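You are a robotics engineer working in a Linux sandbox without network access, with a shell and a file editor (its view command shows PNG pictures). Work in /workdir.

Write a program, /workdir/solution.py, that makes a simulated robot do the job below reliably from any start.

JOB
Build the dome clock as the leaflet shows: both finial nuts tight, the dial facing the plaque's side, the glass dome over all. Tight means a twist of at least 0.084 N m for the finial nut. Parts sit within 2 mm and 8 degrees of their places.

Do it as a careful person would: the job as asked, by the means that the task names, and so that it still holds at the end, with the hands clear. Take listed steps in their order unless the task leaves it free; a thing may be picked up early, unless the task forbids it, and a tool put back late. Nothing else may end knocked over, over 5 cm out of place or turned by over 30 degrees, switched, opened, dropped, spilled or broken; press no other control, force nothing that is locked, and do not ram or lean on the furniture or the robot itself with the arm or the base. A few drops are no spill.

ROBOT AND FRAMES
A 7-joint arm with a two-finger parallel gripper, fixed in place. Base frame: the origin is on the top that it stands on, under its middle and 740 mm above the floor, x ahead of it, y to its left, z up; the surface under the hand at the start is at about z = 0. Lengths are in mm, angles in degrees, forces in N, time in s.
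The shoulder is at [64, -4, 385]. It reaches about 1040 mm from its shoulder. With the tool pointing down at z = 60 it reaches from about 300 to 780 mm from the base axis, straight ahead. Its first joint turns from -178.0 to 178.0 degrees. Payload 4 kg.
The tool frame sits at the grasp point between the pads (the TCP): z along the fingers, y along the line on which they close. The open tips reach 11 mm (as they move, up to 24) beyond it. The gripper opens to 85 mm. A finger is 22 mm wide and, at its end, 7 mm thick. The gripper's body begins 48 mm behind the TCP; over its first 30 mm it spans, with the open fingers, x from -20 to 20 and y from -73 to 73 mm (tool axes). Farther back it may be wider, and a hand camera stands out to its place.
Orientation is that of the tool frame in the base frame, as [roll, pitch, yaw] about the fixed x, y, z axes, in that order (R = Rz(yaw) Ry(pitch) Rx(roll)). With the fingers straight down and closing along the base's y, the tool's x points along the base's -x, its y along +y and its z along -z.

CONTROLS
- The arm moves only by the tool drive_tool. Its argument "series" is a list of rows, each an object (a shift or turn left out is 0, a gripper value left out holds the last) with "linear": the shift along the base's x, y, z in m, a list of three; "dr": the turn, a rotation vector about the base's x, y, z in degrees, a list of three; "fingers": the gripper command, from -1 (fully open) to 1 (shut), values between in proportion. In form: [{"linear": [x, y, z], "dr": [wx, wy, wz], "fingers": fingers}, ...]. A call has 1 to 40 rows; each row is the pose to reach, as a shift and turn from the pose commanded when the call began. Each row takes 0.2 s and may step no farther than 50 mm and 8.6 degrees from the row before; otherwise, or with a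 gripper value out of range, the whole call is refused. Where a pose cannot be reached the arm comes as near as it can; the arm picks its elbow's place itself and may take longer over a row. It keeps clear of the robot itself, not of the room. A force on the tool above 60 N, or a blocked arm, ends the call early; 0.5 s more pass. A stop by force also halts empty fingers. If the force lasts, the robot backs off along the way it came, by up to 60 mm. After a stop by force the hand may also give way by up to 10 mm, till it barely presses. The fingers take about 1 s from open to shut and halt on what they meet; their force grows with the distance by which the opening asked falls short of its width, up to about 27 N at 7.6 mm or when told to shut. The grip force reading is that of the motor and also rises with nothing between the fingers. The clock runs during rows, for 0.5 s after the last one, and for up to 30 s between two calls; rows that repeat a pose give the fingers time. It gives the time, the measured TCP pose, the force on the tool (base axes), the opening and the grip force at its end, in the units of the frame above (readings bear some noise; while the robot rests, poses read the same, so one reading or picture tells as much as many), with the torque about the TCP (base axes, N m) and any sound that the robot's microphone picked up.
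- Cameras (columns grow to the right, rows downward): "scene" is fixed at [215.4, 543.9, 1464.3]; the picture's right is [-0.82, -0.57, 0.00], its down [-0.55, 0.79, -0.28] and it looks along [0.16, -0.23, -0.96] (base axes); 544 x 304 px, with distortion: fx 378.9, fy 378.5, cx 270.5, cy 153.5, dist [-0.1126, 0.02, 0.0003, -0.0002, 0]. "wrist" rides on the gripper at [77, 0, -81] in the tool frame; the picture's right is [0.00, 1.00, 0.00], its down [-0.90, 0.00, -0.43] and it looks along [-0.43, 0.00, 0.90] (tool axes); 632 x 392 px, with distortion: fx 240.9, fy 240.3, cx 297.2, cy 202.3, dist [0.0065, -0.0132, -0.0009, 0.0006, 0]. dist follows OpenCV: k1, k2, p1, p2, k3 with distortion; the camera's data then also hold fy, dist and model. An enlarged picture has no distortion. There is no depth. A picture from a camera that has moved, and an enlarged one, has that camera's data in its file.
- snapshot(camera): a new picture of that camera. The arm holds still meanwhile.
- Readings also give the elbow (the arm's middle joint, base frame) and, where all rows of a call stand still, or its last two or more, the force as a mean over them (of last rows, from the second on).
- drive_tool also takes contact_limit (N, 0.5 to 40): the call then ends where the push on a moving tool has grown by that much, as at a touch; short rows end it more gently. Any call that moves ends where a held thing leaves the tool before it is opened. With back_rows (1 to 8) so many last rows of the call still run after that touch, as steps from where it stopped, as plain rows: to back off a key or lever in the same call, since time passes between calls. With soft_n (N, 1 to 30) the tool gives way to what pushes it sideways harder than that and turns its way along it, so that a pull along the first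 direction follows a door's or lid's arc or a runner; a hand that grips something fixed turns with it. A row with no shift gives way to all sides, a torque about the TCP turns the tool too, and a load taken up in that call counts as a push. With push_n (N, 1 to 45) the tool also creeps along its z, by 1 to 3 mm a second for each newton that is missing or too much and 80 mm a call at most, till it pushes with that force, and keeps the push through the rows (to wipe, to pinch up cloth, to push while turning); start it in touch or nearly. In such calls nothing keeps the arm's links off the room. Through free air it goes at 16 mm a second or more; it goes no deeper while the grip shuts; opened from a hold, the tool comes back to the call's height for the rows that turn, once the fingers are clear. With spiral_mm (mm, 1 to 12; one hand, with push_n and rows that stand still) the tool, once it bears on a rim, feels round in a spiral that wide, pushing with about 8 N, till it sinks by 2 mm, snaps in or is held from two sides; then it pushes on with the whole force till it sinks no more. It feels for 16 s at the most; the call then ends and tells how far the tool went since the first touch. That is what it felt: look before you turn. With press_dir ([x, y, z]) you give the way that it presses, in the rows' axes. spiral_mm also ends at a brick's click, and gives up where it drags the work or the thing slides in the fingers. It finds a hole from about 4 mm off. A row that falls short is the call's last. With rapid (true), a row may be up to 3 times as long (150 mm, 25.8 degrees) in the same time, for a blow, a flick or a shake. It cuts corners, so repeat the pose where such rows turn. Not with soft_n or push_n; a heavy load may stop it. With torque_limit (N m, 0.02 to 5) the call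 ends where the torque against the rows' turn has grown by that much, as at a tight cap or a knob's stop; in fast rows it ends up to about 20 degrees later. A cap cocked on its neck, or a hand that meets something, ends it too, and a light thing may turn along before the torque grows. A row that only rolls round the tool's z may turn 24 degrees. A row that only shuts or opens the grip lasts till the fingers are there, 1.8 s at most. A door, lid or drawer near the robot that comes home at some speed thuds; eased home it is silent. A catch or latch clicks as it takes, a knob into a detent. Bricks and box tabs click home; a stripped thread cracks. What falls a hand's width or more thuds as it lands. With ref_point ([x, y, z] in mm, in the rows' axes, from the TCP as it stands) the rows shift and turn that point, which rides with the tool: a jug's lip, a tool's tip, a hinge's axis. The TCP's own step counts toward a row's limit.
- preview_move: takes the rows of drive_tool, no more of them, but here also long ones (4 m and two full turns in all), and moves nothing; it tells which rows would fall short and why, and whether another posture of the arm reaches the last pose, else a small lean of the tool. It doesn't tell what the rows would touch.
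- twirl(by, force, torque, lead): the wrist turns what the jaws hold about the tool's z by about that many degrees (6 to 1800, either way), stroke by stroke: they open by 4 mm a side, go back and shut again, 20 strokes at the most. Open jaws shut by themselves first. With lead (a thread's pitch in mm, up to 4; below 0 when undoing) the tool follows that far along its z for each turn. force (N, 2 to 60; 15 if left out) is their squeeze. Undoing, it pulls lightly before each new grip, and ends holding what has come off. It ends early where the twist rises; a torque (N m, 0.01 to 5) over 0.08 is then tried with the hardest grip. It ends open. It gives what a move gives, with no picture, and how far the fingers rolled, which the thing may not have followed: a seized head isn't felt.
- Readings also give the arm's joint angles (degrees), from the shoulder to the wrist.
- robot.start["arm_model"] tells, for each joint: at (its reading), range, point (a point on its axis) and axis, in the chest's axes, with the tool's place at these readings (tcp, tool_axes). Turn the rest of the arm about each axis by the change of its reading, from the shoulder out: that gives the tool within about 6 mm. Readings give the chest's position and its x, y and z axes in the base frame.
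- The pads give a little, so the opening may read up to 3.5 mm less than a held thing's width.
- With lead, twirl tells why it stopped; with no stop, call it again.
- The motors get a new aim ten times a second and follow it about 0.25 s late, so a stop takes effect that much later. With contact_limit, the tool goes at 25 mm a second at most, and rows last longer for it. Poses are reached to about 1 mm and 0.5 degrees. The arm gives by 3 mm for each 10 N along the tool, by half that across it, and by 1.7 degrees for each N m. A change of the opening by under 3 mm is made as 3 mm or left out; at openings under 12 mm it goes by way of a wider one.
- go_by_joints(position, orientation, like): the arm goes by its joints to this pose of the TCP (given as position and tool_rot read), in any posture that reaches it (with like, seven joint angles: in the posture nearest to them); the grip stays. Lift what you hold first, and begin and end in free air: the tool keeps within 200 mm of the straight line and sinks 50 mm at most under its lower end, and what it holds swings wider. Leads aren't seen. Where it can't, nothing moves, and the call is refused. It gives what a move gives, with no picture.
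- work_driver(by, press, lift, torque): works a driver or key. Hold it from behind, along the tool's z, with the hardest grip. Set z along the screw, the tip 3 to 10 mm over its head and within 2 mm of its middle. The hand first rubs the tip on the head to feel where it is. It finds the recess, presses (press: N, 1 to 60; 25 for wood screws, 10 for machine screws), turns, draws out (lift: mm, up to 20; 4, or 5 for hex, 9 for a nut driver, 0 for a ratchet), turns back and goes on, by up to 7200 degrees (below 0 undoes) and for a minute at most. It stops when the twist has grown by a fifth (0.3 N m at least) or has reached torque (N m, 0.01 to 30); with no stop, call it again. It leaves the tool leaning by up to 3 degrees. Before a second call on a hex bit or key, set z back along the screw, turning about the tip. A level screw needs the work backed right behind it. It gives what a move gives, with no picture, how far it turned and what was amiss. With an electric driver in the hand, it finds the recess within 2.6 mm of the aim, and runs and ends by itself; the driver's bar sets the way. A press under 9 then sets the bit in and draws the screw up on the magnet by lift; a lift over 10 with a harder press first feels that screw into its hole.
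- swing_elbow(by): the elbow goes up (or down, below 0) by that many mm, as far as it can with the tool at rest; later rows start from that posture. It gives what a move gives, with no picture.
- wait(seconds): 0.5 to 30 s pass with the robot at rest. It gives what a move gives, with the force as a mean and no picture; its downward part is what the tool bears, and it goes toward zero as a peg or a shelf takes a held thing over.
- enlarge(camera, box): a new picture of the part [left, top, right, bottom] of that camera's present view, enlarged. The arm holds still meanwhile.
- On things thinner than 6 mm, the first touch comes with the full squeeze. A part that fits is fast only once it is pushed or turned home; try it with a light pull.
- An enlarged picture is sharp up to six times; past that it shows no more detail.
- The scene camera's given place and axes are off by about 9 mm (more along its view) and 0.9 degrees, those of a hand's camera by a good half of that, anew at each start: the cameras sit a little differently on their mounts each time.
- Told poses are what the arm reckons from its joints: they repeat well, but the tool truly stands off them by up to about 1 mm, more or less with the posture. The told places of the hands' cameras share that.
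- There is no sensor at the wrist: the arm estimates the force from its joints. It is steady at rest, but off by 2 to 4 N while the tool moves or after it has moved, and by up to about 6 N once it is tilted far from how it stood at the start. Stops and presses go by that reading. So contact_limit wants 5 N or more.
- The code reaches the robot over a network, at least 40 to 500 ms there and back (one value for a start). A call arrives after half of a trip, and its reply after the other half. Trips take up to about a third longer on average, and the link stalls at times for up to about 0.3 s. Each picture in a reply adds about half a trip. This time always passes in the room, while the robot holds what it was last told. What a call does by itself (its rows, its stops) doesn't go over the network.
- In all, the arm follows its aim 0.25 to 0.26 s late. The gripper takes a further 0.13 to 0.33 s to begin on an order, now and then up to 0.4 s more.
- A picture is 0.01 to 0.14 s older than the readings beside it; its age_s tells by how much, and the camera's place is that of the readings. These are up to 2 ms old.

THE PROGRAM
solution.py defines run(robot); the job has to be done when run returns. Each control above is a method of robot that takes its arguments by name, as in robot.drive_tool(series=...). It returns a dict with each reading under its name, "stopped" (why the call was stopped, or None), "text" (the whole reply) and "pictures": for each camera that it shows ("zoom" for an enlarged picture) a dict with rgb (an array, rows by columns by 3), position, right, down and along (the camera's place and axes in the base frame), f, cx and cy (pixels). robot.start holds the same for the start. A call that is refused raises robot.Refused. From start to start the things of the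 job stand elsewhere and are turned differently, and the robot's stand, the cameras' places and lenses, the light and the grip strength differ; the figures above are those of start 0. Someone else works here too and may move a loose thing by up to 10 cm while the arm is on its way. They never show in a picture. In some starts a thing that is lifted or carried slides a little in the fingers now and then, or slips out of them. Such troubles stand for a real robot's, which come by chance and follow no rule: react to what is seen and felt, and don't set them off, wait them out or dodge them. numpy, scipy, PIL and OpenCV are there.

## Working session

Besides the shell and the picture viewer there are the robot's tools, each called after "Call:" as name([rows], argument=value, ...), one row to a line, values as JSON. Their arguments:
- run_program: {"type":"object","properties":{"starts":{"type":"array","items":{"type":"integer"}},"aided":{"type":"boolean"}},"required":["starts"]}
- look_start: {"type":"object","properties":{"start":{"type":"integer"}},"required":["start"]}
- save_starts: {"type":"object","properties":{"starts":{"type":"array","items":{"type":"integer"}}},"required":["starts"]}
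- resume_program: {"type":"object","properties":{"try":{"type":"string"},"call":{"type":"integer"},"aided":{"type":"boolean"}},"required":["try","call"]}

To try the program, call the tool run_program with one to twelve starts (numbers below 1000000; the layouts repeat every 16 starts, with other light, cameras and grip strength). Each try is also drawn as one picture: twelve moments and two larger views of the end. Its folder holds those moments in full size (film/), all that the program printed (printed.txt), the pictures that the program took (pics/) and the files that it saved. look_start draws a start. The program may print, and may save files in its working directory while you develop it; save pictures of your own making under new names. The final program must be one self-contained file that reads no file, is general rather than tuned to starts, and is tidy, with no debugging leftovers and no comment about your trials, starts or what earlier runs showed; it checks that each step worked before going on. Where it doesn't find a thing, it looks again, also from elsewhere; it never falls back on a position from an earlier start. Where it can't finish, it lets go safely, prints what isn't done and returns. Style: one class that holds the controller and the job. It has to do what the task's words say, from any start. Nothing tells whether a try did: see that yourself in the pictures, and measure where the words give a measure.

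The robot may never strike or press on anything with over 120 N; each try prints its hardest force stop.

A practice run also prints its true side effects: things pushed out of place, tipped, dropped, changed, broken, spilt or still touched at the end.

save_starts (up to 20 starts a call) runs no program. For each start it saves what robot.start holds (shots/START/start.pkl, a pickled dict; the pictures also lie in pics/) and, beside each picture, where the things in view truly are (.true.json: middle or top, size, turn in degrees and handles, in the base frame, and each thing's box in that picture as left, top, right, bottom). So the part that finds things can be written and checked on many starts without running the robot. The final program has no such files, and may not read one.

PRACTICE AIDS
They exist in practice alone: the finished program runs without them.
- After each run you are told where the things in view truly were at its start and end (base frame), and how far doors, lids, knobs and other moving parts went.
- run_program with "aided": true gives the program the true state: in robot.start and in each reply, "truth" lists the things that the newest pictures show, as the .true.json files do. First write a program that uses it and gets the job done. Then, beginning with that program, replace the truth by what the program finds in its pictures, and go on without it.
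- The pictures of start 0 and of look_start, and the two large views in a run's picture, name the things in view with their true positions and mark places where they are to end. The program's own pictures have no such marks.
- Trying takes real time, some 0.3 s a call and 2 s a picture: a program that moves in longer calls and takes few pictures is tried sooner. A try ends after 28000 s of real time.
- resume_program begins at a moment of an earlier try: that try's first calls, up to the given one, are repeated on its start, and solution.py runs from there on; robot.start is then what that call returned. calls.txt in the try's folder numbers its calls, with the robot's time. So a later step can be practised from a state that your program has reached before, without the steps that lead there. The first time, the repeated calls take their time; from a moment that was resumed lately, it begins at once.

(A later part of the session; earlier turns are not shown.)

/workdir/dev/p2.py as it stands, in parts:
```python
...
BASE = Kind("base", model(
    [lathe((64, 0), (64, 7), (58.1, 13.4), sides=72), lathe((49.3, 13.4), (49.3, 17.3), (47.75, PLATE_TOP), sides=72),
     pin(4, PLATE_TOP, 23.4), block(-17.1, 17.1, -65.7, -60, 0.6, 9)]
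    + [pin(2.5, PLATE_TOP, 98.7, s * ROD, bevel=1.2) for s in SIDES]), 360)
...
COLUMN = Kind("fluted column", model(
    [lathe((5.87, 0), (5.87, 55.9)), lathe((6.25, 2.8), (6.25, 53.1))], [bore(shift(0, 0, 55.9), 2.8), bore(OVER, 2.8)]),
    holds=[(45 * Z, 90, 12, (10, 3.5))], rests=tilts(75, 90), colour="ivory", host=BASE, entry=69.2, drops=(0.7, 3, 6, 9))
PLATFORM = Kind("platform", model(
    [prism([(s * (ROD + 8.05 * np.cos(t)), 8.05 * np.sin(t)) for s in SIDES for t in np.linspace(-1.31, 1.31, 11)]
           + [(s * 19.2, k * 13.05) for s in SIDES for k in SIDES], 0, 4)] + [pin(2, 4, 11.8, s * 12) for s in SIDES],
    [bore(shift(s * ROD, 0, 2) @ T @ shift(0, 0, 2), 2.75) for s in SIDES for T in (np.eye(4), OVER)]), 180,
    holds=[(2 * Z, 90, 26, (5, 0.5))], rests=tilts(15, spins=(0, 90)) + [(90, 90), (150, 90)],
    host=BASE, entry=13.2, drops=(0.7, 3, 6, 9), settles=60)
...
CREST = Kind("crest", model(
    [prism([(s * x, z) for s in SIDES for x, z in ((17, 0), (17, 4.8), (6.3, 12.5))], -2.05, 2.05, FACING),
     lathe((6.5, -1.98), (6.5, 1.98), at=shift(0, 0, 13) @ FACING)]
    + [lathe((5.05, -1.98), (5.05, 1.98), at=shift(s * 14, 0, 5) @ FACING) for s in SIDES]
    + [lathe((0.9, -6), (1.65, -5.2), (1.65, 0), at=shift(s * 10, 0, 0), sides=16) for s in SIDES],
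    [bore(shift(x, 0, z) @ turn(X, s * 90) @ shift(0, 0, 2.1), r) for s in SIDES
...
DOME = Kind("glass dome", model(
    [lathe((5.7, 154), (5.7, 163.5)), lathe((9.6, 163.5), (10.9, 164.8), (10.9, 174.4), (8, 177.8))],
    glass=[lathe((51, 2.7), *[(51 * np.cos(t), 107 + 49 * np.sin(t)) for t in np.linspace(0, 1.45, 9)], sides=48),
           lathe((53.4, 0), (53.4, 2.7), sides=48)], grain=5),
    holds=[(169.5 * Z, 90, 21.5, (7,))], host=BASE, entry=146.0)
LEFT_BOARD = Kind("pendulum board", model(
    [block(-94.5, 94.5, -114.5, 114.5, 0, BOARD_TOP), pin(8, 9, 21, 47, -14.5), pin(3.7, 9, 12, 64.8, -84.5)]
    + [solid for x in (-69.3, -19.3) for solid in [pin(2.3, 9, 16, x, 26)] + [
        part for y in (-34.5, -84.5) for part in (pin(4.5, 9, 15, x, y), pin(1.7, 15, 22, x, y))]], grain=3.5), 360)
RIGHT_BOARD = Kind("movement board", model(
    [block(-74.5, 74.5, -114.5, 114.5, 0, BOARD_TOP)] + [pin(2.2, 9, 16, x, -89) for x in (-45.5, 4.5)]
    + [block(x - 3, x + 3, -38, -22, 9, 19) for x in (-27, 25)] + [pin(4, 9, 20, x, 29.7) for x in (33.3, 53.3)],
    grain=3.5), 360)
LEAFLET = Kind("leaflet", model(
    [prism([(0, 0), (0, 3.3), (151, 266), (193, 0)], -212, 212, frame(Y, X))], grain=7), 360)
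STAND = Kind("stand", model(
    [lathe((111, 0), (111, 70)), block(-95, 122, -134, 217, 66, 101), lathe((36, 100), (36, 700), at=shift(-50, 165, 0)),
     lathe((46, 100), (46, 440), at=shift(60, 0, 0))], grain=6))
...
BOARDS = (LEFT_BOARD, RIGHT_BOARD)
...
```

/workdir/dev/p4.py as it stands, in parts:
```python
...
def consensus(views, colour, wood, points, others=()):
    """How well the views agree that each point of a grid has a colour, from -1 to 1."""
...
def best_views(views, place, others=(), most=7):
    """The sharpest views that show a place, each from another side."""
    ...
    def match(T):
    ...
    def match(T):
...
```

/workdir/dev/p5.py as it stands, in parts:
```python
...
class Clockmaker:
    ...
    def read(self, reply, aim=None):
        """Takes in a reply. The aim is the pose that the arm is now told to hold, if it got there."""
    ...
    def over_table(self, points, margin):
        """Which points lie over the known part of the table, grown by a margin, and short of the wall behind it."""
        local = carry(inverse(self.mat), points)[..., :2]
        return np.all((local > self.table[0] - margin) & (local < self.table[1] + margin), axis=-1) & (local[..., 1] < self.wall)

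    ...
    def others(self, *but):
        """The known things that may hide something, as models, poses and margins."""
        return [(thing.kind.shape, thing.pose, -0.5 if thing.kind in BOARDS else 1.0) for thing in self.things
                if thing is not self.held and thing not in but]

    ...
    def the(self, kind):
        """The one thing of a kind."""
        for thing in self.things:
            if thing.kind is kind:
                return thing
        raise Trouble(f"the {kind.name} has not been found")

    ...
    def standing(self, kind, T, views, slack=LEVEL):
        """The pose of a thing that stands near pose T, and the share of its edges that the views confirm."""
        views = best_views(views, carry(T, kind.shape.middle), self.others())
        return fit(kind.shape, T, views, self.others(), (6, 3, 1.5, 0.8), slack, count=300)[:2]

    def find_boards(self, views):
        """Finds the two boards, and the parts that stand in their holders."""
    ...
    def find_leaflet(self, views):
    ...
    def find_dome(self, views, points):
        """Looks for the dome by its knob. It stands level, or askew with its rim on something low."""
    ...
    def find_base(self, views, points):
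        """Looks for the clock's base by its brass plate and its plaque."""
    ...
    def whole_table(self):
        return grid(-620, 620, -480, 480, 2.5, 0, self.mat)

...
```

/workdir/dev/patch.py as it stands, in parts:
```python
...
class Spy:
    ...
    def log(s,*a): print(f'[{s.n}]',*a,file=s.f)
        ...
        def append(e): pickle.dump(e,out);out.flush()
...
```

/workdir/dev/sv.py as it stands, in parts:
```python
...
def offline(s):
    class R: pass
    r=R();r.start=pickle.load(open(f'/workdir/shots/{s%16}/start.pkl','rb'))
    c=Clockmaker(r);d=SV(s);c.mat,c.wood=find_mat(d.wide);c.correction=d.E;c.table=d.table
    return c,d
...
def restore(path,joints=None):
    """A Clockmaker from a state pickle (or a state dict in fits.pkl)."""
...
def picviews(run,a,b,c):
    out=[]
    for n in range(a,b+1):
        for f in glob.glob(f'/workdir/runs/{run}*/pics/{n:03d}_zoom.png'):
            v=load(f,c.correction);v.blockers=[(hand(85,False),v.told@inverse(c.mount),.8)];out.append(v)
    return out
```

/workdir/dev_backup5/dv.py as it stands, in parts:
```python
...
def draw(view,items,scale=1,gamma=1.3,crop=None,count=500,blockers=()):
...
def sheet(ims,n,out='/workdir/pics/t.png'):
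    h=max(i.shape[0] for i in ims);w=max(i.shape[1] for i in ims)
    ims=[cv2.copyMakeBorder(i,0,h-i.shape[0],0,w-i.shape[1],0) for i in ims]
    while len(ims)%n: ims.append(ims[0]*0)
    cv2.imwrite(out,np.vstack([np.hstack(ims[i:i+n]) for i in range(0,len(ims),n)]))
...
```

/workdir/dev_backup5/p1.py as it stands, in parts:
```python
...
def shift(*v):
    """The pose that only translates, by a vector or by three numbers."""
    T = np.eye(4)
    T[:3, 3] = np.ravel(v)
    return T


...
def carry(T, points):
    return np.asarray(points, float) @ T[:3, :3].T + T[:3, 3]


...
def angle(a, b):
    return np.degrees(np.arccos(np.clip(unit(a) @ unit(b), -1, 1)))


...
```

```bash
cd /workdir && cat > dev/t57.py <<'E'
exec(open('/workdir/dev/sv.py').read())
f0=fit
def fit(shape,T,views,*a,**k):
    r=f0(shape,T,views,*a,**k);S.append((T[:3,3].round(),r[0][:3,3].round(),round(angle(r[0][:3,2],Z),1),round(r[1],2),round(r[2]),len(views)));return r
c=restore('/workdir/runs/030_start146/state_190.pkl')
c.things=[t for t in c.things if t.kind in (STAND,LEAFLET,BASE,*BOARDS,COLUMN,PLATFORM,CREST)]
V=picviews('030_start146',3,69,c);print([v.name for v in V])
V=[v for v in V if int(v.name[:3])<=65];S=[]
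c.find_dome(V,c.whole_table())
for s in S: print(s)
pts=c.whole_table();sc=consensus(V,'brass',c.wood,pts+DOME.holds[0][0],c.others())
cv2.imwrite('/workdir/pics/t.png',cv2.resize(((sc+1)*127).astype('u1'),None,fx=2,fy=2)[::-1])
T=shift(327,-8,0);B=best_views(V,carry(T,DOME.shape.middle),c.others())
print(c.standing(DOME,T,V)[1],len(B))
sheet([draw(v,[(DOME.shape,T)]) for v in best_views(V,carry(T,170*Z),c.others())],3,'/workdir/pics/t2.png')
E
python3 dev/t57.py
```

```text
['007_zoom', '013_zoom', '018_zoom', '022_zoom', '023_zoom', '024_zoom', '025_zoom', '029_zoom', '030_zoom', '031_zoom', '032_zoom', '037_zoom', '038_zoom', '040_zoom', '041_zoom', '045_zoom', '046_zoom', '047_zoom', '048_zoom', '052_zoom', '053_zoom', '054_zoom', '055_zoom', '059_zoom', '060_zoom', '061_zoom', '062_zoom', '066_zoom', '067_zoom', '068_zoom', '069_zoom']
(array([325.,  -6.,   0.]), array([325.,  -8.,   0.]), np.float64(0.0), np.float64(0.33), 256, 4)
(array([325.,  -6.,   9.]), array([326.,  -8.,   9.]), np.float64(0.0), np.float64(0.2), 165, 4)
(array([346.,  -5.,  10.]), array([341.,  -6.,   8.]), np.float64(5.5), np.float64(0.17), 125, 4)
(array([339.,   9.,  10.]), array([339.,   8.,   6.]), np.float64(6.9), np.float64(0.15), 113, 4)
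(array([324.,  14.,  10.]), array([322.,  14.,   9.]), np.float64(7.8), np.float64(0.14), 110, 4)
(array([309.,   7.,  10.]), array([313.,   5.,   6.]), np.float64(6.2), np.float64(0.13), 105, 4)
(array([305.,  -8.,  10.]), array([306., -10.,   5.]), np.float64(6.7), np.float64(0.15), 112, 4)
(array([312., -22.,  10.]), array([315., -20.,   3.]), np.float64(5.3), np.float64(0.19), 141, 4)
(array([327., -27.,  10.]), array([325., -16.,   2.]), np.float64(2.6), np.float64(0.25), 195, 4)
(array([341., -20.,  10.]), array([336., -16.,   3.]), np.float64(4.5), np.float64(0.19), 139, 4)
(array([444., 236.,   0.]), array([445., 236.,   0.]), np.float64(0.0), np.float64(0.09), 46, 7)
(array([444., 236.,   9.]), array([444., 237.,   9.]), np.float64(0.0), np.float64(0.07), 50, 7)
(array([464., 238.,  10.]), array([463., 237.,  12.]), np.float64(7.1), np.float64(0.1), 54, 7)
(array([457., 252.,  10.]), array([456., 250.,  13.]), np.float64(7.1), np.float64(0.09), 61, 7)
(array([442., 257.,  10.]), array([443., 256.,  13.]), np.float64(6.9), np.float64(0.08), 58, 7)
(array([428., 250.,  10.]), array([428., 246.,  12.]), np.float64(6.1), np.float64(0.08), 70, 7)
(array([423., 235.,  10.]), array([424., 236.,   9.]), np.float64(6.9), np.float64(0.08), 67, 7)
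(array([430., 221.,  10.]), array([431., 219.,  12.]), np.float64(7.2), np.float64(0.07), 59, 7)
(array([445., 216.,  10.]), array([447., 216.,  12.]), np.float64(7.2), np.float64(0.08), 56, 7)
(array([459., 223.,  10.]), array([461., 222.,  11.]), np.float64(7.7), np.float64(0.1), 60, 7)
(array([222., 502.,   0.]), array([220., 502.,  -0.]), np.float64(0.0), np.float64(0.08), 50, 4)
(array([222., 502.,   9.]), array([222., 500.,   9.]), np.float64(0.0), np.float64(0.07), 54, 4)
(array([242., 504.,  10.]), array([243., 502.,  11.]), np.float64(7.5), np.float64(0.05), 44, 6)
(array([235., 518.,  10.]), array([230., 517.,   9.]), np.float64(5.5), np.float64(0.07), 62, 4)
(array([220., 523.,  10.]), array([221., 526.,   9.]), np.float64(7.7), np.float64(0.08), 60, 3)
(array([206., 515.,  10.]), array([206., 514.,   9.]), np.float64(6.1), np.float64(0.09), 68, 3)
(array([201., 500.,  10.]), array([206., 500.,  10.]), np.float64(5.0), np.float64(0.09), 73, 3)
(array([208., 486.,  10.]), array([213., 482.,  12.]), np.float64(7.4), np.float64(0.08), 66, 4)
(array([223., 481.,  10.]), array([222., 479.,  12.]), np.float64(8.2), np.float64(0.07), 56, 5)
(array([238., 489.,  10.]), array([238., 488.,  10.]), np.float64(7.1), np.float64(0.06), 49, 6)
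0.2832956306522639 3Traceback (most recent call last):
  File "/workdir/dev/t57.py", line 15, in <module>
    sheet([draw(v,[(DOME.shape,T)]) for v in best_views(V,carry(T,170*Z),c.others())],3,'/workdir/pics/t2.png')
    ~~~~~^^^^^^^^^^^^^^^^^^^^^^^^^^^^^^^^^^^^^^^^^^^^^^^^^^^^^^^^^^^^^^^^^^^^^^^^^^^^^^^^^^^^^^^^^^^^^^^^^^^^^^
  File "<string>", line 22, in sheet
ValueError: max() iterable argument is empty
```

```bash
cd /workdir && dev/lg 030_start146 0 70 . 150 | head -60; sed -i 's/<=65\]/<=69]/' dev/t57.py; sed -i '$d' dev/t57.py; python3 dev/t57.py | sed 's/np.float64//g; s/array//g' | awk 'NR%10==2 || NR%10==3 || /0\.[2-9][0-9]?\), [0-9]+, [0-9]\)/'
```

```text
[0] DROPTEST plan ['finial nut' 'ball' 'fluted column' 'platform' 'movement']
[0] == take_stock cpu 1
[3] . drive 5 [170 435 360] [-179 0 171] F [-0 -0 -0] g 85 q [73 22 -4 88 2 70 94]
[4] . go_by 0 [314 218 360] [-180 0 160] F [0 0 -1] g 85 q [44 7 4 108 0 65 121]
[5] . drive 3 [314 218 359] [-179 0 160] F [0 0 -1] g 85 q [44 7 4 108 0 65 120]
[7] . go_by 0 [314 218 359] [-179 0 100] F [-0 0 -2] g 85 q [42 7 2 108 0 65 61]
[8] . go_by 0 [314 218 359] [180 0 40] F [0 -0 -0] g 85 q [41 7 1 108 0 65 0]
[9] . drive 3 [314 218 359] [180 0 40] F [0 -0 -0] g 85 q [41 7 1 108 0 65 0]
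[11] . go_by 0 [314 218 359] [180 0 -19] F [-0 -2 -0] g 85 q [40 7 0 108 0 65 -60]
[12] . go_by 0 [314 218 359] [-179 0 -79] F [0 -1 -0] g 85 q [44 7 4 108 -1 65 -119]
[13] . drive 3 [314 218 359] [-179 0 -79] F [1 -1 -0] g 85 q [44 7 4 108 -1 65 -119]
[14] == survey cpu 1
[15] . go_by 0 [383 -14 339] [179 -0 -160] F [0 1 -0] g 85 q [0 7 3 112 0 61 -157]
[16] . drive 3 [382 -13 339] [179 -0 -160] F [0 1 -0] g 85 q [0 7 3 112 0 61 -157]
[21] . go_by 0 [304 340 339] [179 0 -85] F [0 -0 -1] g 85 q [54 19 0 96 0 65 -140]
[22] . drive 3 [305 340 339] [179 0 -85] F [0 0 -1] g 85 q [54 19 0 96 0 65 -140]
[27] . go_by 0 [282 420 342] [-180 -0 -40] F [0 -0 -0] g 85 q [62 26 -1 85 0 69 -103]
[28] . go_by 0 [242 496 339] [179 0 4] F [0 -0 -1] g 85 q [69 33 -1 74 1 74 -66]
[29] . drive 3 [242 496 339] [179 0 4] F [0 -0 -1] g 85 q [69 33 -1 74 0 74 -66]
[34] . go_by 0 [263 236 339] [-180 0 4] F [-0 -0 -0] g 85 q [51 5 2 114 0 61 -45]
[35] . drive 3 [263 236 339] [179 0 4] F [-0 -0 -0] g 85 q [51 5 2 114 0 61 -45]
[40] . go_by 0 [367 -31 339] [-179 0 4] F [-1 -1 -0] g 85 q [-4 5 2 115 0 60 11]
[41] . drive 3 [368 -30 339] [-180 0 4] F [-1 -1 -0] g 85 q [-4 5 2 115 0 60 10]
[46] . go_by 0 [332 147 340] [180 0 94] F [-0 -1 -0] g 85 q [26 5 -3 114 0 61 66]
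[47] . drive 3 [332 147 340] [180 0 94] F [-0 -1 -0] g 85 q [26 5 -3 114 0 61 66]
[52] . go_by 0 [341 504 340] [-179 0 -175] F [0 0 -1] g 85 q [59 40 -3 61 2 80 122]
[53] . drive 3 [341 504 340] [-179 0 -175] F [0 -0 -1] g 85 q [59 40 -3 61 2 79 122]
[58] . go_by 0 [362 244 340] [-180 0 -175] F [-0 0 -1] g 85 q [38 15 0 102 0 63 146]
[59] . drive 3 [362 245 339] [-179 0 -175] F [-0 0 -1] g 85 q [38 15 0 102 0 63 146]
[63] FINGERS [ 0.25 0. -1.46]
[64] . go_by 0 [385 308 117] [179 0 -165] F [-0 -0 -1] g 85 q [42 42 -2 106 2 31 150]
[65] . drive 3 [385 309 118] [179 0 -165] F [-0 -0 -1] g 85 q [42 42 -2 106 2 31 150]
[67] . go_by 0 [415 337 117] [-180 0 134] F [0 -0 -2] g 85 q [42 46 -3 97 4 37 88]
[68] . go_by 0 [441 364 117] [179 -0 75] F [0 -1 0] g 85 q [44 49 1 89 -1 42 32]
[69] . drive 3 [441 365 118] [179 -0 75] F [0 -0 0] g 85 q [44 49 1 89 -1 42 32]
(([325.,  -6.,   0.]), ([325.,  -8.,   0.]), (0.0), (0.33), 256, 4)
(([325.,  -6.,   9.]), ([326.,  -8.,   9.]), (0.0), (0.2), 165, 4)
(([327., -27.,  10.]), ([325., -16.,   2.]), (2.6), (0.25), 195, 4)
(([441., 236.,   0.]), ([442., 236.,   0.]), (0.0), (0.08), 42, 7)
(([441., 236.,   9.]), ([441., 236.,   9.]), (0.0), (0.07), 49, 7)
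(([194., 542.,   0.]), ([193., 543.,  -0.]), (0.0), (0.09), 66, 4)
(([194., 542.,   9.]), ([192., 544.,   9.]), (0.0), (0.09), 73, 4)
0.2832956306522639 3
```

```bash
cd /workdir && ls runs/030_start146/pics | grep png | head -45 | tr '\n' ' '; sed -i 's/3,69,c/3,76,c/; s/<=69\]/<=76]/' dev/t57.py; python3 dev/t57.py | sed 's/np.float64//g; s/array//g' | awk 'NR%10==2 || NR%10==3 || /0\.[2-9][0-9]?\), [0-9]+, [0-9]\)/'
```

```text
000_scene.png 000_wrist.png 001_zoom.png 002_zoom.png 007_zoom.png 013_zoom.png 018_zoom.png 022_zoom.png 023_zoom.png 024_zoom.png 025_zoom.png 029_zoom.png 030_zoom.png 031_zoom.png 032_zoom.png 037_zoom.png 038_zoom.png 040_zoom.png 041_zoom.png 045_zoom.png 046_zoom.png 047_zoom.png 048_zoom.png 052_zoom.png 053_zoom.png 054_zoom.png 055_zoom.png 059_zoom.png 060_zoom.png 061_zoom.png 062_zoom.png 066_zoom.png 067_zoom.png 068_zoom.png 069_zoom.png 073_zoom.png 074_zoom.png 075_zoom.png 076_zoom.png 080_zoom.png 085_zoom.png 092_zoom.png 096_zoom.png 1004_zoom.png 1005_zoom.png (([325.,  -6.,   0.]), ([325.,  -8.,   0.]), (0.0), (0.31), 238, 4)
(([325.,  -6.,   9.]), ([325.,  -7.,   9.]), (0.0), (0.21), 183, 4)
(([327., -27.,  10.]), ([325., -16.,   2.]), (2.7), (0.22), 165, 4)
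(([441., 236.,   0.]), ([442., 236.,   0.]), (0.0), (0.08), 42, 7)
(([441., 236.,   9.]), ([441., 236.,   9.]), (0.0), (0.07), 49, 7)
(([194., 542.,   0.]), ([193., 543.,  -0.]), (0.0), (0.09), 66, 4)
(([194., 542.,   9.]), ([192., 544.,   9.]), (0.0), (0.09), 73, 4)
0.2707857729156776 3
```

```bash
cd /workdir && ls runs | tr '\n' ' '; cat >> dev/t57.py <<'E'
T=restore('/workdir/runs/030_start146/state_190.pkl').the(DOME).pose;print(T,angle(T[:3,2],Z),c.over_table(T[:3,3],0),c.table,c.mat)
B=best_views(V,carry(T,DOME.shape.middle),c.others());print([v.name for v in B]);S=[]
print(c.standing(DOME,T,V,(30,30,10,5,5,.1))[1],S)
if B: sheet([draw(v,[(DOME.shape,T)]) for v in B],2,'/workdir/pics/t2.png')
E
python3 dev/t57.py | tail -16
```

```text
002_start0 003_start0 004_start0 005_start0 006_start0 007_start8 008_start8 009_start0 009_start10 009_start2 010_start0 011_start0 012_start16 012_start28 013_start17 013_start18 013_start19 013_start20 013_start21 013_start22 013_start23 014_start18 014_start24 014_start25 014_start26 014_start27 014_start29 014_start30 014_start31 015_start33 015_start36 016_start37 016_start38 016_start41 016_start43 016_start46 016_start47 017_start0 018_start0 019_start0 020_start0 021_start0 022_start49 022_start50 022_start53 022_start57 023_start49 024_start65 024_start66 024_start69 024_start73 025_start81 025_start82 025_start83 025_start84 025_start85 025_start86 025_start89 025_start90 025_start91 025_start92 025_start93 025_start94 026_start100 026_start101 026_start105 026_start107 026_start108 026_start110 026_start97 026_start98 027_start112 027_start115 027_start118 027_start119 027_start120 027_start122 027_start125 027_start127 028_start130 028_start132 028_start135 028_start137 028_start141 028_start142 029_start118 030_start145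 030_start146 030_start148 030_start149 030_start153 030_start155 030_start156 030_start158 (array([178., 556.,  10.]), array([180., 555.,  12.]), np.float64(6.5), np.float64(0.09), 66, 4)
(array([173., 541.,  10.]), array([171., 548.,   6.]), np.float64(7.0), np.float64(0.1), 66, 4)
(array([180., 527.,  10.]), array([179., 532.,   8.]), np.float64(5.9), np.float64(0.08), 59, 4)
(array([195., 522.,  10.]), array([199., 525.,   7.]), np.float64(7.3), np.float64(0.09), 69, 4)
(array([209., 529.,  10.]), array([208., 528.,   9.]), np.float64(7.8), np.float64(0.08), 66, 4)
0.2707857729156776 3
[[   0.08    0.99    0.13 -154.29]
 [  -1.      0.08    0.02  -18.32]
 [   0.01   -0.13    0.99   12.96]
 [   0.      0.      0.      1.  ]] 7.372311893256582 False [[-619.24 -352.56]
 [ 457.82  287.56]] [[  0.08   1.     0.   312.23]
 [ -1.     0.08   0.   218.38]
 [  0.     0.     1.     0.  ]
 [  0.     0.     0.     1.  ]]
['059_zoom']
0.5825877410528535 [(array([-154.,  -18.,   13.]), array([-155.,  -19.,   14.]), np.float64(7.2), np.float64(0.58), 35, 1)]
```

View /workdir/pics/t.png

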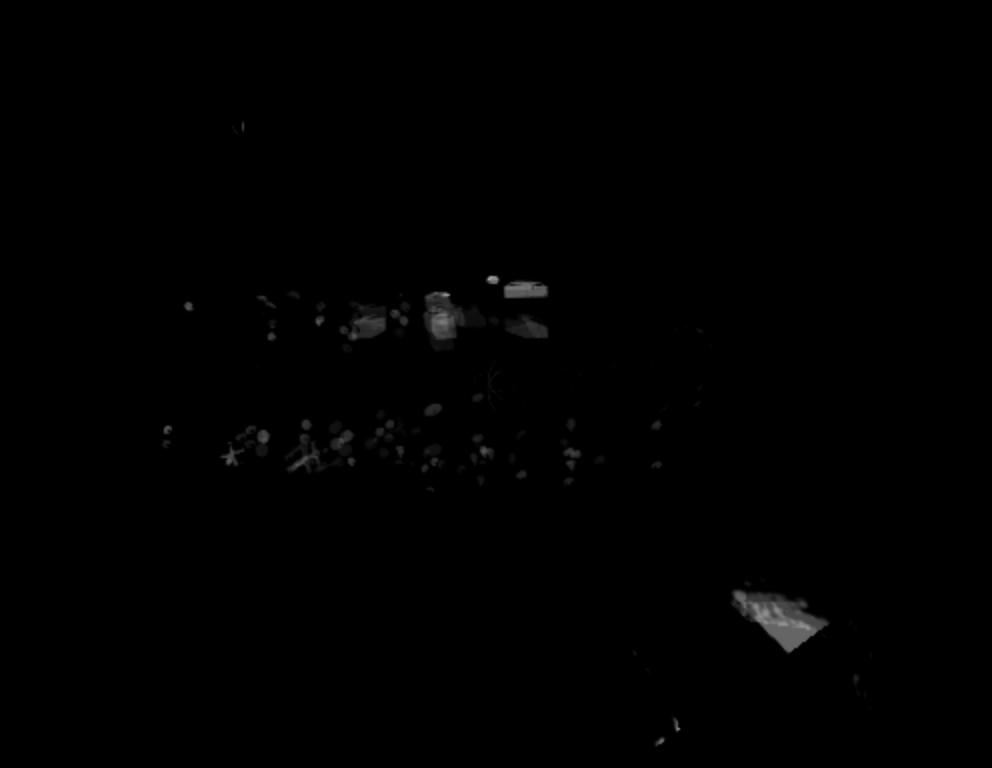

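```bash
cd /workdir && cat dev/t50.py; for r in runs/02[5-9]* runs/030*; do echo "$r: $(grep NEWPOS $r/log.txt | sed 's/  */ /g' | python3 -c "
import sys,re,numpy as np
for l in sys.stdin:
    m=re.match(r'\[(\d+)\] NEWPOS (.*?) \[(.*?)\] tilt (\S+) nearest old (\S+) tool \[(.*?)\]',l)
    p=np.array(m[3].split(),float);t=np.array(m[6].split(),float)
    if 25<int(m[5])<110 and p[2]>0 and p[2]<100 and (int(m[1])<330): print(f'{m[1]}:{m[2]} d{m[5]} tool@{np.linalg.norm((p-t)[:2]):.0f},{t[2]:.0f};',end=' ')
")"; done | cut -c1-260
```

```text
import re,glob,numpy as np,os,pickle
np.set_printoptions(suppress=True,precision=0,linewidth=170)
for d in sorted(glob.glob('/workdir/runs/02[0-7]_start*')):
    if not os.path.exists(d+'/log.txt'): continue
    L=open(d+'/log.txt').read().split('\n');base=None;pos=[];phase='';n0=0
    for l in L:
        if 'END dome clock base' in l: base=np.array(eval(re.search(r'base (\[.*?\])',l)[1]))
    if base is None:
        fs=sorted(glob.glob(d+'/state_*.pkl'))
        if not fs: continue
        s=pickle.load(open(fs[0],'rb'));b=[t for t in s['things'] if t[0]=='base']
        if not b: continue
        base=b[0][1][:3,3]
    for i,l in enumerate(L):
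        m=re.match(r'\[(\d+)\]\s+\. (\w+) (\d+) (\{.*?\})? ?(\[.*?\])',l)
        if m: pos.append((m[2],np.array(eval(m[5]))))
        m=re.match(r'\[(\d+)\] == (\w+)',l)
        if m: phase=m[2];n0=int(m[1])
        if 'TROUBLE' in l and 'slipped' in l and 'TROUBLE' not in L[i-1]:
            n=int(l.split(']')[0][1:]);k=l.split(' slipped')[0].split()[-1]
            print(os.path.basename(d),n,k,phase,n-n0,pos[-1][0],'from r',int(np.linalg.norm((pos[-2][1]-base)[:2])),'z',int(pos[-2][1][2]),'to r',int(np.linalg.norm((pos[-1][1]-base)[:2])),'z',int(pos[-1][1][2]))
runs/025_start81: 
runs/025_start82: 
runs/025_start83: 
runs/025_start84: 
runs/025_start85: 
runs/025_start86: 
runs/025_start89: 
runs/025_start90: 
runs/025_start91: 
runs/025_start92: 
runs/025_start93: 
runs/025_start94: 
runs/026_start100: 
runs/026_start101: 271:guard cup d107 tool@1,50; 
runs/026_start105: 
runs/026_start107: 196:guard cup d53 tool@147,68; 295:guard cup d91 tool@1,52; 
runs/026_start108: 
runs/026_start110: 80:pendulum carrier d85 tool@371,151; 
runs/026_start97: 
runs/026_start98: 
runs/027_start112: 
runs/027_start115: 
runs/027_start118: 271:guard cup d93 tool@1,49; 
runs/027_start119: 319:pendulum carrier d89 tool@1,88; 
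runs/027_start120: 282:pendulum ball d40 tool@1,27; 
runs/027_start122: 227:guard cup d93 tool@1,49; 
runs/027_start125: 
runs/027_start127: 
runs/028_start130: 259:fluted column d45 tool@13,92; 
runs/028_start132: 222:fluted column d65 tool@11,118; 265:fluted column d43 tool@9,102; 
runs/028_start135: 222:fluted column d77 tool@38,122; 
runs/028_start137: 
runs/028_start141: 
runs/028_start142: 216:fluted column d75 tool@12,101; 
runs/029_start118: 
runs/030_start145: 
runs/030_start146: 141:glass dome d58 tool@203,115; 315:glass dome d58 tool@251,80; 
runs/030_start148: 277:guard cup d28 tool@0,49; 
runs/030_start149: 180:dome clock movement d76 tool@111,128; 256:guard cup d94 tool@0,98; 
runs/030_start153: 316:pendulum carrier d26 tool@8,89; 
runs/030_start155: 247:guard cup d58 tool@26,101; 
runs/030_start156: 323:pendulum ball d75 tool@89,433; 
runs/030_start158: 326:guard cup d37 tool@1,142; 
```

```bash
cd /workdir && cat > dev/t58.py <<'E'
exec(open('/workdir/dev/sv.py').read())
f0=fit
def fit(shape,T,views,*a,**k):
    r=f0(shape,T,views,*a,**k);S.append((shape,r[0],r[1],r[2],len(views)));return r
def report(tag,c):
    out=[]
    for kind in (DOME,BASE,LEFT_BOARD,RIGHT_BOARD,LEAFLET,COLUMN,PLATFORM,CREST):
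        P=[t.pose for t in c.things if t.kind is kind];L=[s for s in S if s[0] is kind.shape]
        good=[s for s in L if any(s[1] is p for p in P)];bad=[s for s in L if all(np.linalg.norm((s[1]-p)[:2,3])>25 for p in P)]
        out.append(kind.name[:4]+' '+' '.join(f'{s[2]:.2f}/{s[3]:.0f}/{s[4]}' for s in good)+(f' (x {max(s[2] for s in bad):.2f} {max(s[3] for s in bad):.0f})' if bad else ''))
    print(tag,' | '.join(out),flush=True)
for s in range(16,32):
    c,d=offline(s);S=[];c.find_leaflet(d.views);c.find_base(d.views,c.whole_table());c.find_boards(d.views);c.find_dome(d.views,c.whole_table());report(s,c)
E
OMP_NUM_THREADS=1 python3 dev/t58.py
```

```text
16 glas 0.40/307/3 (x 0.11 67) | base 0.63/876/6 | pend 0.59/610/6 (x 0.33 339) | move 0.51/479/5 (x 0.32 293) | leaf 0.58/611/3 (x 0.47 488) | flut 0.54/82/5 0.55/79/6 (x 0.10 16) | plat 0.63/215/5 (x 0.06 24) | cres 0.55/65/5 (x 0.14 25)
17 glas 0.51/463/4 (x 0.11 82) | base 0.56/873/5 | pend 0.59/645/6 (x 0.28 310) | move 0.54/460/6 (x 0.30 298) | leaf 0.37/316/3 (x 0.35 289) | flut 0.57/85/6 0.61/88/6 (x 0.08 12) | plat 0.64/235/6 (x 0.14 52) | cres 0.55/92/6 (x 0.08 14)
18 glas 0.55/492/3 (x 0.17 109) | base 0.56/707/6 | pend 0.54/612/5 (x 0.33 436) | move 0.49/558/6 (x 0.29 294) | leaf 0.56/340/2 (x 0.46 457) | flut 0.57/91/4 0.60/86/5 (x 0.08 10) | plat 0.64/215/6 (x 0.14 46) | cres 0.53/80/6 (x 0.10 16)
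19 glas 0.56/499/3 (x 0.09 68) | base 0.76/1101/6 | pend 0.64/774/5 (x 0.38 412) | move 0.59/561/5 (x 0.35 308) | leaf 0.54/399/3 (x 0.43 432) | flut 0.62/99/4 0.65/84/5 (x 0.13 17) | plat 0.76/238/5 (x 0.12 44) | cres 0.58/101/5 (x 0.12 15)
20 glas 0.53/403/3 (x 0.10 70) | base 0.70/1082/6 | pend 0.65/614/5 (x 0.33 471) | move 0.58/662/5 (x 0.35 384) | leaf 0.58/365/2 (x 0.41 314) | flut 0.57/70/4 0.54/80/5 (x 0.08 10) | plat 0.74/231/6 (x 0.14 50) | cres 0.58/94/5 (x 0.11 15)
21 glas 0.38/325/3 (x 0.19 56) | base 0.56/798/6 | pend 0.52/584/6 (x 0.35 406) | move 0.51/520/6 (x 0.28 285) | leaf 0.49/484/3 (x 0.44 432) | flut 0.51/80/5 0.55/77/6 (x 0.08 11) | plat 0.62/211/6 (x 0.14 47) | cres 0.52/76/6 (x 0.09 14)
22 glas 0.55/396/3 (x 0.08 55) | base 0.63/983/6 | pend 0.52/563/5 (x 0.27 289) | move 0.53/485/5 (x 0.33 325) | leaf 0.53/406/3 (x 0.39 291) | flut 0.58/87/4 0.62/86/5 (x 0.11 17) | plat 0.65/237/5 (x 0.07 28) | cres 0.62/95/5 (x 0.09 18)
23 glas 0.52/389/4 (x 0.22 78) | base 0.67/956/5 | pend 0.61/638/6 (x 0.33 368) | move 0.54/513/6 (x 0.32 316) | leaf 0.68/802/2 (x 0.54 558) | flut 0.59/90/6 0.59/86/6 (x 0.07 11) | plat 0.70/238/6 (x 0.14 49) | cres 0.62/85/6 (x 0.12 22)
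24 glas 0.56/413/3 (x 0.12 72) | base 0.71/798/6 | pend 0.62/661/5 (x 0.32 373) | move 0.53/553/5 (x 0.32 367) | leaf 0.51/368/3 (x 0.41 293) | flut 0.63/91/4 0.63/89/6 (x 0.07 10) | plat 0.73/250/5 (x 0.16 57) | cres 0.58/92/5 (x 0.08 11)
25 glas 0.56/489/3 (x 0.15 44) | base 0.64/883/6 | pend 0.55/676/5 (x 0.34 380) | move 0.55/539/6 (x 0.29 294) | leaf 0.46/341/4 (x 0.43 421) | flut 0.50/69/5 0.56/83/6 (x 0.08 13) | plat 0.66/234/6 (x 0.15 51) | cres 0.54/77/6 (x 0.09 16)
26 glas 0.39/374/3 (x 0.12 86) | base 0.58/898/5 | pend 0.55/580/5 (x 0.26 276) | move 0.45/368/4 (x 0.26 221) | leaf 0.53/391/3 (x 0.42 333) | flut 0.46/65/4 0.45/68/4 (x 0.08 11) | plat 0.59/199/5 (x 0.14 46) | cres 0.54/63/4 (x 0.24 46)
27 glas 0.43/341/3 (x 0.17 63) | base 0.59/788/6 | pend 0.58/619/6 (x 0.29 340) | move 0.52/482/6 (x 0.30 288) | leaf 0.52/502/4 (x 0.41 403) | flut 0.52/73/5 0.57/82/6 (x 0.07 11) | plat 0.63/220/6 (x 0.14 44) | cres 0.58/78/6 (x 0.09 17)
28 glas 0.45/318/4 (x 0.20 98) | base 0.65/983/6 | pend 0.58/675/6 (x 0.33 445) | move 0.54/613/6 (x 0.30 337) | leaf 0.51/517/3 (x 0.41 397) | flut 0.56/83/6 0.61/90/6 (x 0.09 13) | plat 0.68/232/6 (x 0.13 44) | cres 0.56/87/6 (x 0.09 12)
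29 glas 0.47/432/5 (x 0.09 89) | base 0.52/769/6 | pend 0.57/632/6 (x 0.25 310) | move 0.52/496/6 (x 0.32 299) | leaf 0.44/358/3 (x 0.40 365) | flut 0.54/77/6 0.58/83/6 (x 0.08 11) | plat 0.57/190/6 (x 0.15 50) | cres 0.52/75/6 (x 0.10 14)
30 glas 0.52/365/3 (x 0.39 118) | base 0.70/958/6 | pend 0.59/698/5 (x 0.33 433) | move 0.56/617/5 (x 0.34 355) | leaf 0.58/393/3 (x 0.42 404) | flut 0.58/91/4 0.59/78/5 (x 0.09 14) | plat 0.70/236/5 (x 0.15 54) | cres 0.59/97/5 (x 0.10 13)
31 glas 0.45/343/4 (x 0.12 80) | base 0.61/770/6 | pend 0.65/649/5 (x 0.34 358) | move 0.53/505/6 (x 0.33 349) | leaf 0.52/475/3 (x 0.44 419) | flut 0.65/90/4 0.66/95/6 (x 0.11 19) | plat 0.71/238/6 (x 0.13 42) | cres 0.57/89/6 (x 0.10 14)
```

```bash
cd /workdir && cat > dev/t59.py <<'E'
import re,glob,os,numpy as np
for d in sorted(glob.glob('/workdir/runs/02[2-7]_start*')+glob.glob('/workdir/runs/030*')):
    if not os.path.exists(d+'/log.txt'): continue
    picked={};out=[];step=''
    for l in open(d+'/log.txt'):
        l=re.sub(' +',' ',l)
        m=re.match(r'\[(\d+)\] == pick (.*?) \[(.*?)\]',l)
        if m: picked[m[2].split()[-1]]=int(m[1])
        m=re.match(r'\[(\d+)\] == assemble (.*?) cpu',l)
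        if m: step=m[2].split()[-1]
        m=re.match(r'\[(\d+)\] NEWPOS (.*?) \[(.*?)\] tilt (\S+) nearest old (\S+) tool \[(.*?)\]',l)
        if m:
            p=np.array(m[3].split(),float);t=np.array(m[6].split(),float);k=m[2].split()[-1];n=int(m[1])
            if (k not in picked or n-picked[k]<12 and np.linalg.norm((p-t)[:2])>25) and 0<int(m[5])<120: out.append(f'{n}({step}):{k} d{m[5]} tool@{np.linalg.norm((p-t)[:2]):.0f},{t[2]:.0f};')
    if out: print(os.path.basename(d),*out[:5])
E
python3 dev/t59.py
```

```text
024_start65 80():carrier d71 tool@124,175;
026_start100 693(ball):ball d82 tool@82,100;
026_start101 767(ball):plinth d71 tool@73,76;
026_start107 196(cup):cup d53 tool@147,68;
026_start110 80():carrier d85 tool@371,151;
026_start97 1723(nut):base d20 tool@19,140;
026_start98 1284(nut):base d55 tool@24,144; 1285(nut):base d40 tool@10,128; 1317(nut):base d24 tool@71,135; 1334(nut):base d15 tool@98,106; 1337(nut):base d42 tool@49,107;
030_start145 3004(crest):crest d30 tool@140,127;
030_start146 141():dome d58 tool@203,115; 315(ball):dome d58 tool@251,80; 475(ball):dome d21 tool@256,55; 476(ball):dome d12 tool@106,35; 861(ball):dome d42 tool@311,55;
030_start149 180():movement d76 tool@111,128; 182():movement d20 tool@131,103;
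030_start158 753(ball):ball d57 tool@174,137;
```

```bash
cd /workdir && cat > dev/t60.py <<'E'
exec(open('/workdir/dev/sv.py').read())
import collections
D=collections.defaultdict(list)
for d in sorted(glob.glob('/workdir/runs/02[6-9]_start*')+glob.glob('/workdir/runs/030*')):
    for l in open(d+'/log.txt'):
        import re
        m=re.match(r'\[(\d+)\]\s+recognise \[.*?\] (.*?) \[(.*?)\] tilt (\S+) share (\S+)',l)
        if m: D[m[2]].append((float(m[5]),os.path.basename(d)[:3]+'/'+d.split('start')[1]+':'+m[1]))
for k,v in D.items():
    v.sort();print(k,len(v),np.histogram([a for a,b in v],np.arange(.1,.8,.05))[0]);print('   ',' '.join(f'{a}@{b}' for a,b in v if .2<a<.42))
E
python3 dev/t60.py
```

```text
movement 99 [ 0  0  0  0  0  0 15 34 24 15  9  2  0]
    0.41@030/145:90
guard cup 49 [ 1  0  0  0  0  0  0  0  3  4 12 11 13]
    
pendulum carrier 65 [ 2  1  0  0  0  0  0  4  7 18 24  9  0]
    
column plinth 69 [ 0  0  0  0  0  0  0  0  3  5 16 37  8]
    
finial nut 151 [ 0  1  2  2  0  0  5 15 49 60 15  1  0]
    0.21@026/98:1329 0.25@026/98:1351 0.26@026/97:1740 0.26@026/98:1502
pendulum ball 305 [  1   0  11   4   1   1  18  23   2  10  21  81 110]
    0.21@030/146:1803 0.22@030/146:1301 0.22@030/146:1778 0.22@030/146:1889 0.22@030/146:2096 0.23@030/146:1518 0.23@030/146:2163 0.24@030/146:1366 0.24@030/146:1440 0.25@030/146:1206 0.25@030/146:1592 0.27@030/146:2238 0.28@030/146:1695 0.28@030/146:2033 0.29@030/146:1972 0.31@030/146:1244 0.4@026/107:134
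crest 46 [ 3  3  3  0  4  0  4  7 20  2  0  0  0]
    0.22@028/135:1134 0.22@028/135:902 0.25@028/135:867 0.31@028/130:755 0.32@028/130:714 0.33@028/132:704 0.33@028/137:686
fluted column 35 [5 2 1 0 0 0 0 6 9 2 8 1 1]
    0.25@026/110:1653
platform 25 [0 0 0 0 0 0 0 0 4 2 5 6 7]
    
```

```bash
cd /workdir && dev/lg 030_start145 0 5000 '==|TROUBLE in assemble|DROP|recogn|NEWPOS.*movement' 170 | awk '/assemble movement/{f=1} f' | head -90
```

```text
[1664] == assemble movement cpu 391
[1664] == pick movement [408.94 67.73 19.88] tilt 68 c88 pitch-60 hold[-25.98 2.15 31.88] gap37 lean-8/-0 cpu 392
[1671] !! TROUBLE in assemble the movement is no longer where it was
[1671] == recover cpu 393
[1672] == assemble movement cpu 393
[1672] == search cpu 393
[1703] recognise [1693 1698 1703] movement [429.71 49.67 23.73] tilt 90 share 0.43
[1703] == pick movement [408.72 66.97 23 ] tilt 90 c164 pitch0 hold[-19.69 -23.09 16.24] gap62 lean0/0 cpu 404
[1718] == set_down cpu 405
[1720] NEWPOS dome clock movement [360. 542. 173.] tilt 82 nearest old 515 tool [438. 56. 287.]
[1723] NEWPOS dome clock movement [358. 534. 15.] tilt 90 nearest old 158 tool [357. 542. 52.]
[1741] recognise [1731 1735 1741] movement [357.25 533.11 13.23] tilt 90 share 0.46
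[1741] == pick movement [330.57 538.02 11.23] tilt 90 c180 pitch-85 hold[-52.82 0. 18.15] gap53 lean-5/0 cpu 410
[1755] == set_down cpu 410
[1759] NEWPOS dome clock movement [363. 543. 15.] tilt 90 nearest old 10 tool [385. 541. 34.]
[1774] recognise [1766 1770 1774] movement [362.25 541.43 13 ] tilt 90 share 0.49
[1774] == pick movement [335.13 541.62 11.21] tilt 90 c180 pitch90 hold[53. 0. 14.14] gap53 lean0/-0 cpu 413
[1788] == set_down cpu 414
[1792] NEWPOS dome clock movement [322. 542. 15.] tilt 90 nearest old 36 tool [339. 555. 36.]
[1807] recognise [1799 1803 1807] movement [322.01 540.97 13.28] tilt 90 share 0.48
[1807] == pick movement [301.38 523.35 11.28] tilt 90 c180 pitch-85 hold[-52.82 0. 18.15] gap53 lean-5/-0 cpu 417
[1821] == set_down cpu 417
[1825] NEWPOS dome clock movement [382. 544. 15.] tilt 90 nearest old 19 tool [399. 557. 35.]
[1840] recognise [1832 1836 1840] movement [381.48 542.51 13 ] tilt 90 share 0.42
[1840] == pick movement [360.51 525.32 11.02] tilt 90 c181 pitch85 hold[52.82 0. 18.15] gap53 lean5/-0 cpu 420
[1854] == set_down cpu 421
[1860] NEWPOS dome clock movement [162. 383. 15.] tilt 90 nearest old 225 tool [174. 402. 35.]
[1875] recognise [1867 1871 1875] movement [161.89 381.25 13.72] tilt 90 share 0.50
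[1875] == pick movement [148.61 357 11.65] tilt 90 c180 pitch-85 hold[-52.82 0. 18.15] gap53 lean-5/0 cpu 424
[1890] == set_down cpu 425
[1895] NEWPOS dome clock movement [401. 523. 15.] tilt 90 nearest old 28 tool [412. 542. 35.]
[1911] recognise [1902 1906 1911] movement [400.22 521.94 13.44] tilt 90 share 0.46
[1911] !! TROUBLE in assemble the movement could not be turned upright
[1911] == recover cpu 428
[1911] == assemble movement cpu 428
[1911] == pick movement [386.33 498.64 11 ] tilt 90 c182 pitch-90 hold[-53. 0. 14.14] gap53 lean-0/-1 cpu 428
[1926] == set_down cpu 428
[1947] recognise [1937 1941 1947] movement [360.18 541.88 13.26] tilt 90 share 0.46
[1947] == pick movement [346.43 518 11.17] tilt 90 c182 pitch-85 hold[-52.82 0. 18.15] gap53 lean-5/-1 cpu 432
[1962] == set_down cpu 433
[1966] NEWPOS dome clock movement [342. 543. 15.] tilt 90 nearest old 18 tool [352. 563. 36.]
[1983] recognise [1973 1977 1983] movement [341.41 542 13.46] tilt 90 share 0.47
[1983] == pick movement [327.55 518.78 11.36] tilt 90 c181 pitch-85 hold[-52.82 0. 18.15] gap53 lean-5/-0 cpu 436
[1998] == set_down cpu 437
[2018] recognise [2009 2013 2018] movement [400.58 522.06 13 ] tilt 90 share 0.47
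[2018] == pick movement [387.05 498.55 11.39] tilt 90 c181 pitch-85 hold[-52.82 0. 18.15] gap53 lean-5/-1 cpu 441
[2033] == set_down cpu 442
[2053] recognise [2044 2048 2053] movement [400.24 522.68 13.43] tilt 90 share 0.46
[2053] == pick movement [386.31 499 11.38] tilt 90 c182 pitch-85 hold[-52.82 0. 18.15] gap53 lean-5/-1 cpu 446
[2068] == set_down cpu 446
[2091] recognise [2081 2085 2091] movement [160.71 382.14 13 ] tilt 90 share 0.48
[2091] == pick movement [155.79 355.46 11.86] tilt 90 c181 pitch-85 hold[-52.82 0. 18.15] gap53 lean-5/-0 cpu 451
[2106] == set_down cpu 451
[2127] recognise [2117 2121 2127] movement [340 541.72 13.11] tilt 90 share 0.47
[2127] !! TROUBLE in assemble the movement could not be turned upright
[2127] == recover cpu 455
[2127] == assemble movement cpu 455
[2127] == pick movement [326.38 518.44 11.01] tilt 90 c181 pitch-85 hold[-52.82 0. 18.15] gap53 lean-5/-0 cpu 455
[2142] == set_down cpu 456
[2162] recognise [2153 2157 2162] movement [400.67 522.65 13 ] tilt 90 share 0.46
[2162] == pick movement [387 499.16 11 ] tilt 90 c182 pitch-85 hold[-52.82 0. 18.15] gap53 lean-5/-1 cpu 459
[2177] == set_down cpu 459
[2198] recognise [2188 2192 2198] movement [339.97 541 13.49] tilt 90 share 0.45
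[2198] == pick movement [325.97 518.47 11.38] tilt 90 c181 pitch-90 hold[-53. 0. 14.14] gap53 lean-0/-0 cpu 463
[2213] == set_down cpu 463
[2235] recognise [2227 2231 2235] movement [159.74 377.98 13.82] tilt 90 share 0.49
[2235] == pick movement [180.37 395.59 11.69] tilt 90 c182 pitch90 hold[53. 0. 14.14] gap53 lean0/0 cpu 467
[2249] == set_down cpu 468
[2270] recognise [2260 2264 2270] movement [159.47 378. 13.74] tilt 89 share 0.50
[2270] == pick movement [164.77 404.57 11.25] tilt 89 c183 pitch90 hold[53. 0. 14.14] gap53 lean-1/0 cpu 471
[2285] == set_down cpu 472
[2306] recognise [2296 2300 2306] movement [159.76 378.36 13.74] tilt 89 share 0.50
[2306] == pick movement [164.55 405.02 11 ] tilt 89 c183 pitch90 hold[53. 0. 14.14] gap53 lean-1/0 cpu 475
[2321] == set_down cpu 475
[2342] recognise [2333 2337 2342] movement [399.15 519.55 13.39] tilt 90 share 0.44
[2342] !! TROUBLE in assemble the movement could not be turned upright
[2342] == recover cpu 478
[2342] == assemble movement cpu 478
[2342] == pick movement [413.01 542.85 11.18] tilt 90 c180 pitch85 hold[52.82 0. 18.15] gap53 lean5/-0 cpu 478
[2357] == set_down cpu 479
[2377] recognise [2368 2372 2377] movement [338.62 539.22 13.05] tilt 90 share 0.47
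[2377] == pick movement [352.33 562.61 10.85] tilt 90 c181 pitch85 hold[52.82 0. 18.15] gap53 lean5/-0 cpu 482
[2392] == set_down cpu 482
[2412] recognise [2403 2407 2412] movement [339.08 538 13 ] tilt 90 share 0.48
[2412] == pick movement [351.86 562 11.06] tilt 90 c181 pitch85 hold[52.82 0. 18.15] gap53 lean5/0 cpu 485
[2427] == set_down cpu 485
[2447] recognise [2438 2442 2447] movement [398.91 518 13.11] tilt 90 share 0.45
[2447] == pick movement [412.29 542.49 10.92] tilt 90 c181 pitch85 hold[52.82 0. 18.15] gap53 lean5/-0 cpu 488
[2462] == set_down cpu 489
[2466] NEWPOS dome clock movement [420. 520. 15.] tilt 90 nearest old 19 tool [407. 498. 35.]
```

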